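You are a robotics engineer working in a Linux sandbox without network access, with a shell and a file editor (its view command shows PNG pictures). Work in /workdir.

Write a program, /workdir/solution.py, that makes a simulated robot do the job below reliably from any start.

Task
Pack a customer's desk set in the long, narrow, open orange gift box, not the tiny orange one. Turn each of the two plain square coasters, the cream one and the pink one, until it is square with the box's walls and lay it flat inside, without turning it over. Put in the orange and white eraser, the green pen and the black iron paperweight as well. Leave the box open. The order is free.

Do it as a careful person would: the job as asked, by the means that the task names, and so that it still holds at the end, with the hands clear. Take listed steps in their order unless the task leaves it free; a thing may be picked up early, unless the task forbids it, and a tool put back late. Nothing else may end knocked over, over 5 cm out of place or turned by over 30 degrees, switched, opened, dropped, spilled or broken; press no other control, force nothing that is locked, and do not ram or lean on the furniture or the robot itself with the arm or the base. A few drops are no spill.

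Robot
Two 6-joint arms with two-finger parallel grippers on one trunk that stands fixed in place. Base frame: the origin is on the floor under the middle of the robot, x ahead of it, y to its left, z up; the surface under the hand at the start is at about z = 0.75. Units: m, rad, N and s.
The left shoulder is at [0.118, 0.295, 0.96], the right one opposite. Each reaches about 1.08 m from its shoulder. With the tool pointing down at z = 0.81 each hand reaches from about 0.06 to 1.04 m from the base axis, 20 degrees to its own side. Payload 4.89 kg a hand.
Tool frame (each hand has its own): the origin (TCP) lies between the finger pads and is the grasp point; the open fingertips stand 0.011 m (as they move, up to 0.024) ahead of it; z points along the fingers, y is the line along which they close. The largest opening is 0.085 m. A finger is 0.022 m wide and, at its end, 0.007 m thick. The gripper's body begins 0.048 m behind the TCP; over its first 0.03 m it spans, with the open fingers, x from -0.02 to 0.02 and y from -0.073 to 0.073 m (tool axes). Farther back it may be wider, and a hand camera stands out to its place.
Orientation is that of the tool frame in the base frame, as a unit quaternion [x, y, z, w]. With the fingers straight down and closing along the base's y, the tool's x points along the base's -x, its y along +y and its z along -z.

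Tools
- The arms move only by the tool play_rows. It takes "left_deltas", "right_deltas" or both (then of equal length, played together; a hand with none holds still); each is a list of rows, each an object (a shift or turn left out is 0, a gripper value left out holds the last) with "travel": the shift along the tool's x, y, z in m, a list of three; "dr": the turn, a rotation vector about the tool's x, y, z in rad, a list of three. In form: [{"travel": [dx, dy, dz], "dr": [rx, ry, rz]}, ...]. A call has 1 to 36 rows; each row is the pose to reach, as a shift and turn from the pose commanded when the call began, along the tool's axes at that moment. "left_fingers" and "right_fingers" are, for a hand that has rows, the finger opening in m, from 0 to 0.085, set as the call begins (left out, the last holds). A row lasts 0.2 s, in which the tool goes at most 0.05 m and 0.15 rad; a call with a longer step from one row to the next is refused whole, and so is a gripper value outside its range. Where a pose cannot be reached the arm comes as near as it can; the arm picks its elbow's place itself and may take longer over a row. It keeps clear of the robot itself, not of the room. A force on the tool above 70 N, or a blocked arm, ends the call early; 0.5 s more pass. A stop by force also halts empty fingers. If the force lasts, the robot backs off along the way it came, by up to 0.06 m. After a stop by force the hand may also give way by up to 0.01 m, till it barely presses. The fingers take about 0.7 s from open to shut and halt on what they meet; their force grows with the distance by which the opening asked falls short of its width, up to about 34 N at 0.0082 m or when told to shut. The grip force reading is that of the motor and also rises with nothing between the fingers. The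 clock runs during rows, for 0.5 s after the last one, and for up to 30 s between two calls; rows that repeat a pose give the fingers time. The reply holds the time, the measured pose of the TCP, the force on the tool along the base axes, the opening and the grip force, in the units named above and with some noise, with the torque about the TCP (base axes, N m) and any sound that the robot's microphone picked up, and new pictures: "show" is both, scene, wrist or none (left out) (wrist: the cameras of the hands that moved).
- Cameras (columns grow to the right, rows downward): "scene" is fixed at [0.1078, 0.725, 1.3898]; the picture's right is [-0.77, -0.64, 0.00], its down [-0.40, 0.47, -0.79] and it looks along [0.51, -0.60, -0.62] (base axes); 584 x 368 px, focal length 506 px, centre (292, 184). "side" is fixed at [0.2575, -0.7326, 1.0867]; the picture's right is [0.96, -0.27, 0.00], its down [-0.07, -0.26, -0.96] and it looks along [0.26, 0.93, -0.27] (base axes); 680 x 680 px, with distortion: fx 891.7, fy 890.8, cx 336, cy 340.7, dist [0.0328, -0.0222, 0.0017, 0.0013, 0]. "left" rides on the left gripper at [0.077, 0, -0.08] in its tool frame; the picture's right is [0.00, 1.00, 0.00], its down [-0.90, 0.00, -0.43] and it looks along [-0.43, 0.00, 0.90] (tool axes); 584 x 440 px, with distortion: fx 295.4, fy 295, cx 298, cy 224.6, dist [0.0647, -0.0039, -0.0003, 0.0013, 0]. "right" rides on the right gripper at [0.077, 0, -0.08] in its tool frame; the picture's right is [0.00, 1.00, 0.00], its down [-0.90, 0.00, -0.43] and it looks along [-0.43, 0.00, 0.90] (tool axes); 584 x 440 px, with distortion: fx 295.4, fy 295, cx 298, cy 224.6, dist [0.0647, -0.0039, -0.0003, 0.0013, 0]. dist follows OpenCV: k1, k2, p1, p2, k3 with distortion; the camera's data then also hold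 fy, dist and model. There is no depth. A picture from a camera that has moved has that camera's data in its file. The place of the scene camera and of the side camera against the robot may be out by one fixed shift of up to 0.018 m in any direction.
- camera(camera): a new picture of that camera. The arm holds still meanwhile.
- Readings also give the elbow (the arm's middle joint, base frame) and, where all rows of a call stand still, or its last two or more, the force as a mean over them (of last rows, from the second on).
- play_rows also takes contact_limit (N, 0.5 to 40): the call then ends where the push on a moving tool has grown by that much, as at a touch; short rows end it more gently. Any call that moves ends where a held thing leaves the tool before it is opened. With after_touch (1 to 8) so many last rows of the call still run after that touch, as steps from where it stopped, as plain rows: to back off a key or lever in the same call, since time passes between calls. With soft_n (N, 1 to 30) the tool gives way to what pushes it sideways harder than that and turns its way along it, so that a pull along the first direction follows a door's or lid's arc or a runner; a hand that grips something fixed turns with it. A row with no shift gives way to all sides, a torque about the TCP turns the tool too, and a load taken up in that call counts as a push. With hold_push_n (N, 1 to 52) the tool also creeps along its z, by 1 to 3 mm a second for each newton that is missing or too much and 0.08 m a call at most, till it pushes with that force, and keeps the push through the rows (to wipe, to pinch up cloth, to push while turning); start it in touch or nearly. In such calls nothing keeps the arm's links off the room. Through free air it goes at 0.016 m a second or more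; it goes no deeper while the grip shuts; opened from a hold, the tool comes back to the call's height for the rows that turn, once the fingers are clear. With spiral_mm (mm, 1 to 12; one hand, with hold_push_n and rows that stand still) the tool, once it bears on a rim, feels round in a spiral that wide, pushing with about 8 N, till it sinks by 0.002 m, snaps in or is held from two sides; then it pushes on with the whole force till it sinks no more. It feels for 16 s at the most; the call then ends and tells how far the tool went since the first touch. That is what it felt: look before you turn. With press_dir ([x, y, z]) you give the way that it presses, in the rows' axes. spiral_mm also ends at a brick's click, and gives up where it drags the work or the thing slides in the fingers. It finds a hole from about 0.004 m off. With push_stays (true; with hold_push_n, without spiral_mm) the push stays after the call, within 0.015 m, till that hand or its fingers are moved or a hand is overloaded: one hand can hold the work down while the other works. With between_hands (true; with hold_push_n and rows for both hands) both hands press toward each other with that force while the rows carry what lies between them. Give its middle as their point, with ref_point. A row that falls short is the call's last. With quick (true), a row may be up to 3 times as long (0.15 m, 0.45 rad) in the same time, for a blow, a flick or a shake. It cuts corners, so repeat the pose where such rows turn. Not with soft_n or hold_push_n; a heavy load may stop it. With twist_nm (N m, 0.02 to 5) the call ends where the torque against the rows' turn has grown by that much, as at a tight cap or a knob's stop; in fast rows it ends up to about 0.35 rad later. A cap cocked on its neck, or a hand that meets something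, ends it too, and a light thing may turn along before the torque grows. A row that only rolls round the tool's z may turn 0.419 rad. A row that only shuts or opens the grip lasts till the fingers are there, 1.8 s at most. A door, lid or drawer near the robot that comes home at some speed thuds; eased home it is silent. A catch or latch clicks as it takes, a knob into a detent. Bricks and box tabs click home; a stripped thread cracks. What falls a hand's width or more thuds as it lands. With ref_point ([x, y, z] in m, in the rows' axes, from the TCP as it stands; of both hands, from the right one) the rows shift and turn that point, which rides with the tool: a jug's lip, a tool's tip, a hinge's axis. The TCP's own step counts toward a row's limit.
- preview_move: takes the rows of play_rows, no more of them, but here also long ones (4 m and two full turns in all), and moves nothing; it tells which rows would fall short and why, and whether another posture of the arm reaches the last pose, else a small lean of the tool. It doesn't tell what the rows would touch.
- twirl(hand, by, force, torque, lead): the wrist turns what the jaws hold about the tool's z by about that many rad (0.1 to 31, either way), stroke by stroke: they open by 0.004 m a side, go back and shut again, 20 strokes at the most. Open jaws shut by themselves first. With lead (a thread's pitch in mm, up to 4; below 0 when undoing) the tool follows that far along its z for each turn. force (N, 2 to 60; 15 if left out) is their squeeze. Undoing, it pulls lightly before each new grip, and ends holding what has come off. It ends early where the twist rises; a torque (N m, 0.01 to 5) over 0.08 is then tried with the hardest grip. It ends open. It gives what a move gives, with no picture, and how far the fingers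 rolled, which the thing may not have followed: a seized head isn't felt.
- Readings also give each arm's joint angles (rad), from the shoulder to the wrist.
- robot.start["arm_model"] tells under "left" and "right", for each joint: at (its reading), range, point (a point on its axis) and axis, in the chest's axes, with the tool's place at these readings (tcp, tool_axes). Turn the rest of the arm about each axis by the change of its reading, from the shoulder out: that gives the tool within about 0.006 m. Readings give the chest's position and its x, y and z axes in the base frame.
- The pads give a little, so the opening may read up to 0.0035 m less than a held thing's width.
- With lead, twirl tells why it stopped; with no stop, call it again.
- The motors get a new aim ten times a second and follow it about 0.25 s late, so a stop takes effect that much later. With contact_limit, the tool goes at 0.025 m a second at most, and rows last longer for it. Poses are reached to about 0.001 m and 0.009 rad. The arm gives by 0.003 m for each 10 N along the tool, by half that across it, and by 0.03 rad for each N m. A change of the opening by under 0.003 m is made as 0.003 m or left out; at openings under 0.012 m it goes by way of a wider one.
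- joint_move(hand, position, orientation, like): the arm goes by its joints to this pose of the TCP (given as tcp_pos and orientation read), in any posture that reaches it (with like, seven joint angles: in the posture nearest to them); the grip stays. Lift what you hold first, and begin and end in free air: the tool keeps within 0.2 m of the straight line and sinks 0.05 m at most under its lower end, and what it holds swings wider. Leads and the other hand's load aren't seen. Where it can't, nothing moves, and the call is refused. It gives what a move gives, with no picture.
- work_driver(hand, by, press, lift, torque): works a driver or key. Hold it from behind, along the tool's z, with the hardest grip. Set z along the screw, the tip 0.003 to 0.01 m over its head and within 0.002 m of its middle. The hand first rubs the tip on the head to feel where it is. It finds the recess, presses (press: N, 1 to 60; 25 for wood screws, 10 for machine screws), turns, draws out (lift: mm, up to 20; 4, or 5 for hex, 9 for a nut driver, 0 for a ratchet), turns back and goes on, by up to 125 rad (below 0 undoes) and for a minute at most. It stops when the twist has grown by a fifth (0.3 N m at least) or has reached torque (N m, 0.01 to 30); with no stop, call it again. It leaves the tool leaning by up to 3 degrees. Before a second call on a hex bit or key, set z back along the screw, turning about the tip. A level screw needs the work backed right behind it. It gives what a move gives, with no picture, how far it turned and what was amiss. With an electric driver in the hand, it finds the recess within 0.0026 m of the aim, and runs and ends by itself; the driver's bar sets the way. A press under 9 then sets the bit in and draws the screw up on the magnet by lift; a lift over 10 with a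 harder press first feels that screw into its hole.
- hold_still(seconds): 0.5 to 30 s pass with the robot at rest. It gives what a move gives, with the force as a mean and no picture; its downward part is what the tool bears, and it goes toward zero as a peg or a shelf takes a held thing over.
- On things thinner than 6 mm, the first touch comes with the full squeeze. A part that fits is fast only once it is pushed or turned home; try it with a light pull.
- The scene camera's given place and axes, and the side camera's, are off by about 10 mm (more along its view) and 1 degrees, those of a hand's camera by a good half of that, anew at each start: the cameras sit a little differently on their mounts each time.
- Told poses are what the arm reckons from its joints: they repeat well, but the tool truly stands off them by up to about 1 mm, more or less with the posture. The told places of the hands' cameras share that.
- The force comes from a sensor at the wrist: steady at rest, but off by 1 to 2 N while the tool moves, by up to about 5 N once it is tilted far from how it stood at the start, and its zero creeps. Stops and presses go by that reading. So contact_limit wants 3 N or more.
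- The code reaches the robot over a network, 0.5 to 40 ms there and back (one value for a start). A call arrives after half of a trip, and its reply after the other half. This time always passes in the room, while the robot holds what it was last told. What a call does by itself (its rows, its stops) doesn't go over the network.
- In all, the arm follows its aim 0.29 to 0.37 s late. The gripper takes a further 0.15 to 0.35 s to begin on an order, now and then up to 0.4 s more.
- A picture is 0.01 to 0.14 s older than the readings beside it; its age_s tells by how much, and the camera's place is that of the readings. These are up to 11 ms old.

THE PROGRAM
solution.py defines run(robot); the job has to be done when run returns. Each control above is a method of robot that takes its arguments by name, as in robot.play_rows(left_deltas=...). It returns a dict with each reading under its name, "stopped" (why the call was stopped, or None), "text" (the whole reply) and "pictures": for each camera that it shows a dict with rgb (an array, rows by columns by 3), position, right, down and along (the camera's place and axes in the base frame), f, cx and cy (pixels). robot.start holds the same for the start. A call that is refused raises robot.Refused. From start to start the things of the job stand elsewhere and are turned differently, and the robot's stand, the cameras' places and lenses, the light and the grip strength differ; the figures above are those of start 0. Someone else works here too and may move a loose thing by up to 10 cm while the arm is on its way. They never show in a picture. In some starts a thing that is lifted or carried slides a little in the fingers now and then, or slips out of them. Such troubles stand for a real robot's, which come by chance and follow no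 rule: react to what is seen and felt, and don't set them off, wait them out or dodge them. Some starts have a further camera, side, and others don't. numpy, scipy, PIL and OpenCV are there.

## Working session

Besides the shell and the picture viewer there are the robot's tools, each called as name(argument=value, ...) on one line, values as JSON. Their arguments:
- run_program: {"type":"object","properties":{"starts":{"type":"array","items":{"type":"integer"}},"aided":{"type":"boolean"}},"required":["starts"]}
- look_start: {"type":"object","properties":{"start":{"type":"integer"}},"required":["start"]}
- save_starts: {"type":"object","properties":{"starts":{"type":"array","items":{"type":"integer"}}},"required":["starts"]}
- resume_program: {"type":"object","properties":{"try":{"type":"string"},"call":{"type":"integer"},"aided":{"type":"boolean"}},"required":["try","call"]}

Start 0 reads:
t: 0.0
left_tcp_pos: [0.5999, 0.5212, 1.0281]
left_orientation: [0.0, 1.0, 0.0, 0.0]
left_ft_force: [0.0, 0.0, 0.0]
left_torque: [0.0, 0.0, 0.0]
left_width: 0.0852
left_grip_force: 0.1
left_joint angles: [-0.433, 0.134, 0.0, 1.724, 1.859, 1.571, -0.433]
left_elbow: [0.1141, 0.437, 1.3812]
right_tcp_pos: [0.5536, -0.0877, 1.0288]
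right_orientation: [0.0, 1.0, 0.0, 0.0]
right_ft_force: [0.0, 0.0, 0.0]
right_torque: [0.0, 0.0, 0.0]
right_width: 0.0852
right_grip_force: 0.1
right_joint angles: [0.365, 0.241, 0.0, 1.593, 1.836, 1.571, 0.367]
right_elbow: [0.1519, -0.377, 1.3731]
chest position: [0.0001, -0.0001, 0.9601]
chest axes: [[1.0, -0.0002, 0.0], [0.0002, 1.0, 0.0], [0.0, 0.0, 1.0]]
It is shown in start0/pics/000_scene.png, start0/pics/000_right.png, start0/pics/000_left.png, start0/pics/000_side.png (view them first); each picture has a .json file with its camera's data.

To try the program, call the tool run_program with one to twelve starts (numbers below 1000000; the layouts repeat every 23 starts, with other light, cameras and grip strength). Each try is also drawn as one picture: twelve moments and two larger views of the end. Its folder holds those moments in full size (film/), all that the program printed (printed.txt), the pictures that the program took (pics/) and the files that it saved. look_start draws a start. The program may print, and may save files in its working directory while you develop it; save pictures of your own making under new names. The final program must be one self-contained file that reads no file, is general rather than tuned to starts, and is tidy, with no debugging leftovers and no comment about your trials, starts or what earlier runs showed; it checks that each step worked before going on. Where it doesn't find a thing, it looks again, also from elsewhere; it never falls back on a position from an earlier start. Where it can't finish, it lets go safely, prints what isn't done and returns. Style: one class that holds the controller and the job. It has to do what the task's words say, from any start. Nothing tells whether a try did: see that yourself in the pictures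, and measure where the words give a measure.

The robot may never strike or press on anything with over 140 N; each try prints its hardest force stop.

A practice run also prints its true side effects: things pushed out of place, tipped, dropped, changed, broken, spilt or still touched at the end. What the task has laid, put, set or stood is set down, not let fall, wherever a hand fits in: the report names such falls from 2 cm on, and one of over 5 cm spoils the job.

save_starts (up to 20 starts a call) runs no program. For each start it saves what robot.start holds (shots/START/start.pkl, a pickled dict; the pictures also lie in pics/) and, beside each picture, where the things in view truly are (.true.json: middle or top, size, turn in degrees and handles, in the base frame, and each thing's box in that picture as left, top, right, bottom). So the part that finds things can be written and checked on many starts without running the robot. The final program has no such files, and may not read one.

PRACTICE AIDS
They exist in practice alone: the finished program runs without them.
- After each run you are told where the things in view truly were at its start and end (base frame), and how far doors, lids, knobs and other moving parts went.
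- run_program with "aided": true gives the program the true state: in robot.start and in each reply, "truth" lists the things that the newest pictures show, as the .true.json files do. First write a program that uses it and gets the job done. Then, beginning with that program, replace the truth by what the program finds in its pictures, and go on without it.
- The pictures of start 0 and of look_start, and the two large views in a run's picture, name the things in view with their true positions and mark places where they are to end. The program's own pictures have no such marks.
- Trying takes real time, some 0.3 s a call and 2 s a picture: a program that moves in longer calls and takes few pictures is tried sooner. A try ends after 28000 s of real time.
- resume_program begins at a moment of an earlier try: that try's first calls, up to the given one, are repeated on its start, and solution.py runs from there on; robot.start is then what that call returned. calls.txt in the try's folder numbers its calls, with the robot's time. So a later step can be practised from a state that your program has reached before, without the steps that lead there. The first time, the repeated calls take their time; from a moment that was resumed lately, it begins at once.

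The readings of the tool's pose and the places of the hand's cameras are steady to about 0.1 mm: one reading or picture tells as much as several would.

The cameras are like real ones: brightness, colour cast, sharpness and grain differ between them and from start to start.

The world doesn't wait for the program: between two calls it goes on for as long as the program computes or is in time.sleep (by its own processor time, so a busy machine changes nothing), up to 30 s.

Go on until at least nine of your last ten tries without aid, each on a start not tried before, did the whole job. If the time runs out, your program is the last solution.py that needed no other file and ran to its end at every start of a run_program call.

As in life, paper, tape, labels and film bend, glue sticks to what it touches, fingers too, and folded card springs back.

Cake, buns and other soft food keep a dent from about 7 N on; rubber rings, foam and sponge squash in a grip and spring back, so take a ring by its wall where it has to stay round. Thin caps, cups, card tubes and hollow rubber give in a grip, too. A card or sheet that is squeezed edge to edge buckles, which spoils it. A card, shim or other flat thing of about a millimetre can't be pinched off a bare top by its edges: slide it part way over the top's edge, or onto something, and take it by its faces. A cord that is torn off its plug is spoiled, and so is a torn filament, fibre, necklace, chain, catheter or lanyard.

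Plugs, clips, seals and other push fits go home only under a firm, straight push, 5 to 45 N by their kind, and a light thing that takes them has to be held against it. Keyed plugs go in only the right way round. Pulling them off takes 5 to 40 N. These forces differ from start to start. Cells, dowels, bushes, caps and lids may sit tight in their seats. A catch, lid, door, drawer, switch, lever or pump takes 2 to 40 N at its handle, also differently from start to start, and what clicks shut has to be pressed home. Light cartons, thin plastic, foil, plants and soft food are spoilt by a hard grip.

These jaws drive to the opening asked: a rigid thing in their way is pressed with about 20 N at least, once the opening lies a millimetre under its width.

```bash
cd /workdir; ls -laR . | head -50; cat start0/pics/*.json; nproc; free -g; python3 -V; pip list 2>/dev/null | head -50
```

```text
.:
total 16
drwxr-xr-x  4 agent agent 4096 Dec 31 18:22 .
drwxr-xr-x 22 root  root  4096 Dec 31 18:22 ..
drwxr-xr-x  2 agent agent 4096 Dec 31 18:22 pics
drwxr-xr-x  3 agent agent 4096 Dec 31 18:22 start0

./pics:
total 8
drwxr-xr-x 2 agent agent 4096 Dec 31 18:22 .
drwxr-xr-x 4 agent agent 4096 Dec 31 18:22 ..

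./start0:
total 12
drwxr-xr-x 3 agent agent 4096 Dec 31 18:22 .
drwxr-xr-x 4 agent agent 4096 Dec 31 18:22 ..
drwxr-xr-x 2 agent agent 4096 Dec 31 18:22 pics

./start0/pics:
total 1860
drwxr-xr-x 2 agent agent   4096 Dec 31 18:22 .
drwxr-xr-x 3 agent agent   4096 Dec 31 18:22 ..
-rw-r--r-- 1 agent agent    276 Jan  1  1970 000_left.json
-rw-r--r-- 1 agent agent 438632 Jan  1  1970 000_left.png
-rw-r--r-- 1 agent agent    272 Jan  1  1970 000_right.json
-rw-r--r-- 1 agent agent 341037 Jan  1  1970 000_right.png
-rw-r--r-- 1 agent agent    197 Jan  1  1970 000_scene.json
-rw-r--r-- 1 agent agent 387276 Jan  1  1970 000_scene.png
-rw-r--r-- 1 agent agent    277 Jan  1  1970 000_side.json
-rw-r--r-- 1 agent agent 701844 Jan  1  1970 000_side.png
{"position": [0.5233, 0.5214, 1.1085], "right": [0.0012, 1.0, -0.0006], "down": [0.9025, -0.0008, 0.4307], "along": [0.4307, -0.0011, -0.9025], "f": 295.4, "cx": 298.0, "cy": 224.6, "fy": 295.0, "dist": [0.0647, -0.0039, -0.0003, 0.0013, 0], "model": "radial", "age_s": 0.039}{"position": [0.4765, -0.0874, 1.1085], "right": [0.0007, 1.0, 0.0008], "down": [0.9023, -0.001, 0.431], "along": [0.431, 0.0005, -0.9023], "f": 295.4, "cx": 298.0, "cy": 224.6, "fy": 295.0, "dist": [0.0647, -0.0039, -0.0003, 0.0013, 0], "model": "radial", "age_s": 0.038}{"position": [0.1078, 0.725, 1.3898], "right": [-0.7655, -0.6434, 0.0], "down": [-0.3978, 0.4733, -0.786], "along": [0.5057, -0.6017, -0.6182], "f": 505.5, "cx": 292.0, "cy": 184.0, "age_s": 0.069}{"position": [0.2575, -0.7326, 1.0867], "right": [0.9632, -0.2689, 0.0], "down": [-0.0738, -0.2644, -0.9616], "along": [0.2586, 0.9262, -0.2746], "f": 891.7, "cx": 336.0, "cy": 340.7, "fy": 890.8, "dist": [0.0328, -0.0222, 0.0017, 0.0013, 0], "model": "radial", "age_s": 0.055}2
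               total        used        free      shared  buff/cache   available
Mem:               3           0           3           0           0           3
Swap:              0           0           0
Python 3.13.15
```

View /workdir/start0/pics/000_scene.png

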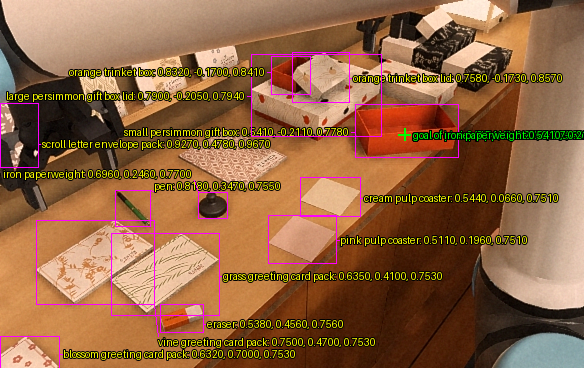

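View /workdir/start0/pics/000_right.png

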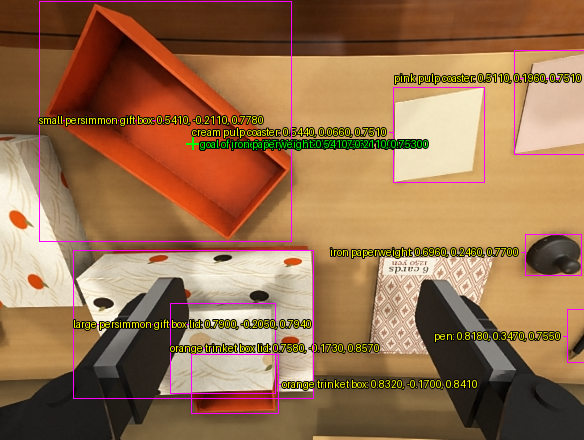

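View /workdir/start0/pics/000_left.png

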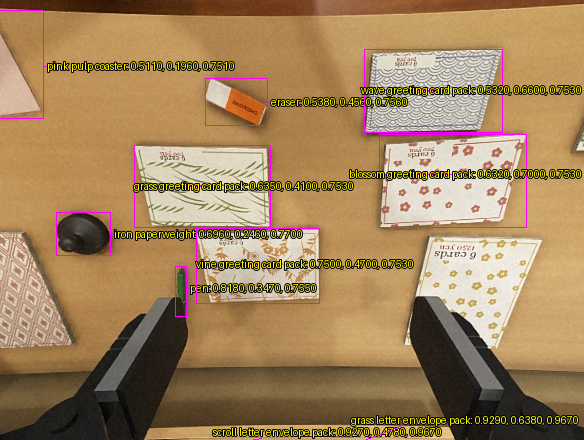

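View /workdir/start0/pics/000_side.png

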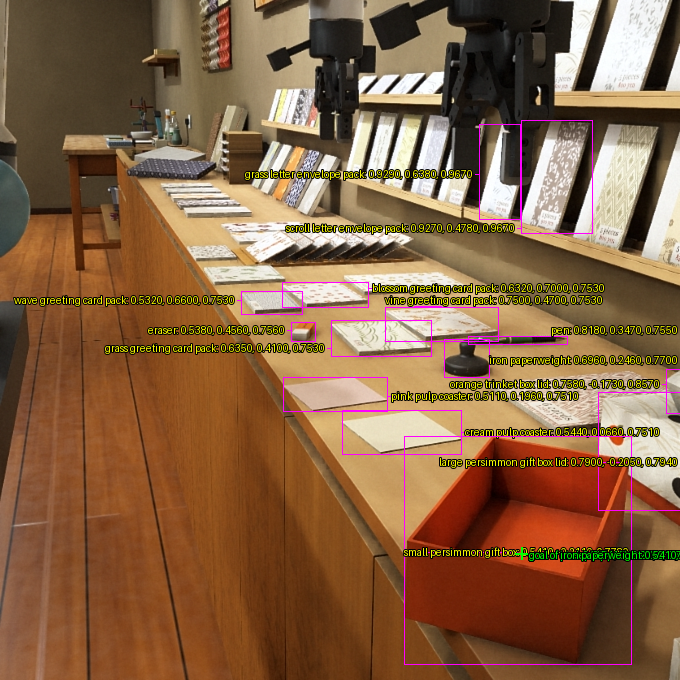

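save_starts(starts=[0,1,2,3,4,5,6,7,8,9,10,11,12,13,14,15,16,17,18,19])

```text
shots/0: start.pkl, pics/000_scene.true.json, pics/000_right.true.json, pics/000_left.true.json, pics/000_side.true.json
shots/1: start.pkl, pics/000_scene.true.json, pics/000_right.true.json, pics/000_left.true.json, pics/000_side.true.json
shots/2: start.pkl, pics/000_scene.true.json, pics/000_right.true.json, pics/000_left.true.json, pics/000_side.true.json
shots/3: start.pkl, pics/000_scene.true.json, pics/000_right.true.json, pics/000_left.true.json, pics/000_side.true.json
shots/4: start.pkl, pics/000_scene.true.json, pics/000_right.true.json, pics/000_left.true.json, pics/000_side.true.json
shots/5: start.pkl, pics/000_scene.true.json, pics/000_right.true.json, pics/000_left.true.json, pics/000_side.true.json
shots/6: start.pkl, pics/000_scene.true.json, pics/000_right.true.json, pics/000_left.true.json, pics/000_side.true.json
shots/7: start.pkl, pics/000_scene.true.json, pics/000_right.true.json, pics/000_left.true.json, pics/000_side.true.json
shots/8: start.pkl, pics/000_scene.true.json, pics/000_right.true.json, pics/000_left.true.json, pics/000_side.true.json
shots/9: start.pkl, pics/000_scene.true.json, pics/000_right.true.json, pics/000_left.true.json, pics/000_side.true.json
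shots/10: start.pkl, pics/000_scene.true.json, pics/000_right.true.json, pics/000_left.true.json, pics/000_side.true.json
shots/11: start.pkl, pics/000_scene.true.json, pics/000_right.true.json, pics/000_left.true.json, pics/000_side.true.json
shots/12: start.pkl, pics/000_scene.true.json, pics/000_right.true.json, pics/000_left.true.json, pics/000_side.true.json
shots/13: start.pkl, pics/000_scene.true.json, pics/000_right.true.json, pics/000_left.true.json, pics/000_side.true.json
shots/14: start.pkl, pics/000_scene.true.json, pics/000_right.true.json, pics/000_left.true.json, pics/000_side.true.json
shots/15: start.pkl, pics/000_scene.true.json, pics/000_right.true.json, pics/000_left.true.json, pics/000_side.true.json
shots/16: start.pkl, pics/000_scene.true.json, pics/000_right.true.json, pics/000_left.true.json, pics/000_side.true.json
shots/17: start.pkl, pics/000_scene.true.json, pics/000_right.true.json, pics/000_left.true.json, pics/000_side.true.json
shots/18: start.pkl, pics/000_scene.true.json, pics/000_right.true.json, pics/000_left.true.json, pics/000_side.true.json
shots/19: start.pkl, pics/000_scene.true.json, pics/000_right.true.json, pics/000_left.true.json, pics/000_side.true.json
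```

```bash
cd /workdir; ls -R shots | head -40; cat shots/0/pics/*right*.true.json; python3 -c "import numpy, scipy, cv2, PIL; print(numpy.__version__, scipy.__version__, cv2.__version__, PIL.__version__)"; python3 -c "import matplotlib"; python3 -c "import sklearn"; python3 -c "import torch"
```

```text
shots:
0
1
10
11
12
13
14
15
16
17
18
19
2
3
4
5
6
7
8
9

shots/0:
pics
start.pkl

shots/0/pics:
000_left.json
000_left.png
000_left.true.json
000_right.json
000_right.png
000_right.true.json
000_scene.json
000_scene.png
000_scene.true.json
000_side.json
000_side.png
000_side.true.json

{"time_s": 0.0, "things": [{"name": "cream pulp coaster", "centre": [0.544, 0.066, 0.751], "size": [0.09, 0.09, 0.002], "yaw": -172.0, "tilt": 0, "foot_top_z": [0.75, 0.752], "box": [393, 87, 484, 182]}, {"name": "small persimmon gift box", "top": [0.541, -0.211, 0.753], "size": [0.194, 0.102], "yaw": -131.0}, {"name": "pink pulp coaster", "centre": [0.511, 0.196, 0.751], "size": [0.09, 0.09, 0.002], "yaw": 8.0, "tilt": 0, "foot_top_z": [0.75, 0.752], "box": [514, 50, 607, 154]}, {"name": "pen", "centre": [0.818, 0.347, 0.755], "size": [0.142, 0.012, 0.01], "yaw": -9.0, "tilt": 0, "foot_top_z": [0.75, 0.76], "box": [567, 309, 605, 362]}, {"name": "eraser", "centre": [0.538, 0.456, 0.756], "size": [0.062, 0.022, 0.012], "yaw": -115.0, "tilt": 0, "foot_top_z": [0.75, 0.762]}, {"name": "iron paperweight", "centre": [0.696, 0.246, 0.77], "size": [0.056, 0.056, 0.04], "yaw": -44.0, "tilt": 0, "foot_top_z": [0.75, 0.79], "box": [525, 234, 581, 275]}, {"name": "orange trinket box lid", "centre": [0.758, -0.173, 0.857], "size": [0.11, 0.085, 0.034], "yaw": -88.0, "tilt": 29, "foot_top_z": [0.821, 0.892], "box": [170, 303, 275, 393]}, {"name": "small persimmon gift box", "centre": [0.541, -0.211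, 0.778], "size": [0.202, 0.11, 0.056], "yaw": -131.0, "tilt": 0, "foot_top_z": [0.75, 0.806], "box": [39, 1, 291, 241]}, {"name": "grass greeting card pack", "centre": [0.635, 0.41, 0.753], "size": [0.15, 0.1, 0.007], "yaw": -91.0, "tilt": 0, "foot_top_z": [0.75, 0.757]}, {"name": "wave greeting card pack", "centre": [0.532, 0.66, 0.753], "size": [0.125, 0.075, 0.007], "yaw": -90.0, "tilt": 0, "foot_top_z": [0.75, 0.757]}, {"name": "vine greeting card pack", "centre": [0.75, 0.47, 0.753], "size": [0.16, 0.112, 0.007], "yaw": -88.0, "tilt": 0, "foot_top_z": [0.75, 0.757]}, {"name": "blossom greeting card pack", "centre": [0.632, 0.7, 0.753], "size": [0.15, 0.105, 0.007], "yaw": -87.0, "tilt": 0, "foot_top_z": [0.75, 0.757]}, {"name": "scroll letter envelope pack", "centre": [0.927, 0.478, 0.967], "size": [0.112, 0.162, 0.005], "yaw": -90.0, "tilt": 76, "foot_top_z": [0.888, 1.046]}, {"name": "large persimmon gift box lid", "centre": [0.79, -0.205, 0.794], "size": [0.27, 0.205, 0.054], "yaw": -89.0, "tilt": 0, "foot_top_z": [0.767, 0.821], "box": [73, 250, 313, 398]}, {"name": "orange trinket box", "centre": [0.832, -0.17, 0.841], "size": [0.102, 0.077, 0.04], "yaw": -88.0, "tilt": 0, "foot_top_z": [0.821, 0.861], "box": [191, 354, 278, 413]}, {"name": "grass letter envelope pack", "centre": [0.929, 0.638, 0.967], "size": [0.112, 0.162, 0.005], "yaw": -90.0, "tilt": 77, "foot_top_z": [0.888, 1.047]}]}2.3.5 1.16.1 4.12.0 12.3.0Traceback (most recent call last):
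  File "<string>", line 1, in <module>
    import matplotlib
ModuleNotFoundError: No module named 'matplotlib'
Traceback (most recent call last):
  File "<string>", line 1, in <module>
    import sklearn
ModuleNotFoundError: No module named 'sklearn'
Traceback (most recent call last):
  File "<string>", line 1, in <module>
    import torch
ModuleNotFoundError: No module named 'torch'
```

save_starts(starts=[20,21,22,23,24,25,26,27,28,29,30,31,32,33,34,35,36,37,38,39])

```text
shots/20: start.pkl, pics/000_scene.true.json, pics/000_right.true.json, pics/000_left.true.json, pics/000_side.true.json
shots/21: start.pkl, pics/000_scene.true.json, pics/000_right.true.json, pics/000_left.true.json, pics/000_side.true.json
shots/22: start.pkl, pics/000_scene.true.json, pics/000_right.true.json, pics/000_left.true.json, pics/000_side.true.json
shots/23: start.pkl, pics/000_scene.true.json, pics/000_right.true.json, pics/000_left.true.json, pics/000_side.true.json
shots/24: start.pkl, pics/000_scene.true.json, pics/000_right.true.json, pics/000_left.true.json, pics/000_side.true.json
shots/25: start.pkl, pics/000_scene.true.json, pics/000_right.true.json, pics/000_left.true.json, pics/000_side.true.json
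shots/26: start.pkl, pics/000_scene.true.json, pics/000_right.true.json, pics/000_left.true.json, pics/000_side.true.json
shots/27: start.pkl, pics/000_scene.true.json, pics/000_right.true.json, pics/000_left.true.json, pics/000_side.true.json
shots/28: start.pkl, pics/000_scene.true.json, pics/000_right.true.json, pics/000_left.true.json, pics/000_side.true.json
shots/29: start.pkl, pics/000_scene.true.json, pics/000_right.true.json, pics/000_left.true.json, pics/000_side.true.json
shots/30: start.pkl, pics/000_scene.true.json, pics/000_right.true.json, pics/000_left.true.json, pics/000_side.true.json
shots/31: start.pkl, pics/000_scene.true.json, pics/000_right.true.json, pics/000_left.true.json, pics/000_side.true.json
shots/32: start.pkl, pics/000_scene.true.json, pics/000_right.true.json, pics/000_left.true.json, pics/000_side.true.json
shots/33: start.pkl, pics/000_scene.true.json, pics/000_right.true.json, pics/000_left.true.json, pics/000_side.true.json
shots/34: start.pkl, pics/000_scene.true.json, pics/000_right.true.json, pics/000_left.true.json, pics/000_side.true.json
shots/35: start.pkl, pics/000_scene.true.json, pics/000_right.true.json, pics/000_left.true.json, pics/000_side.true.json
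shots/36: start.pkl, pics/000_scene.true.json, pics/000_right.true.json, pics/000_left.true.json, pics/000_side.true.json
shots/37: start.pkl, pics/000_scene.true.json, pics/000_right.true.json, pics/000_left.true.json, pics/000_side.true.json
shots/38: start.pkl, pics/000_scene.true.json, pics/000_right.true.json, pics/000_left.true.json, pics/000_side.true.json
shots/39: start.pkl, pics/000_scene.true.json, pics/000_right.true.json, pics/000_left.true.json, pics/000_side.true.json
```

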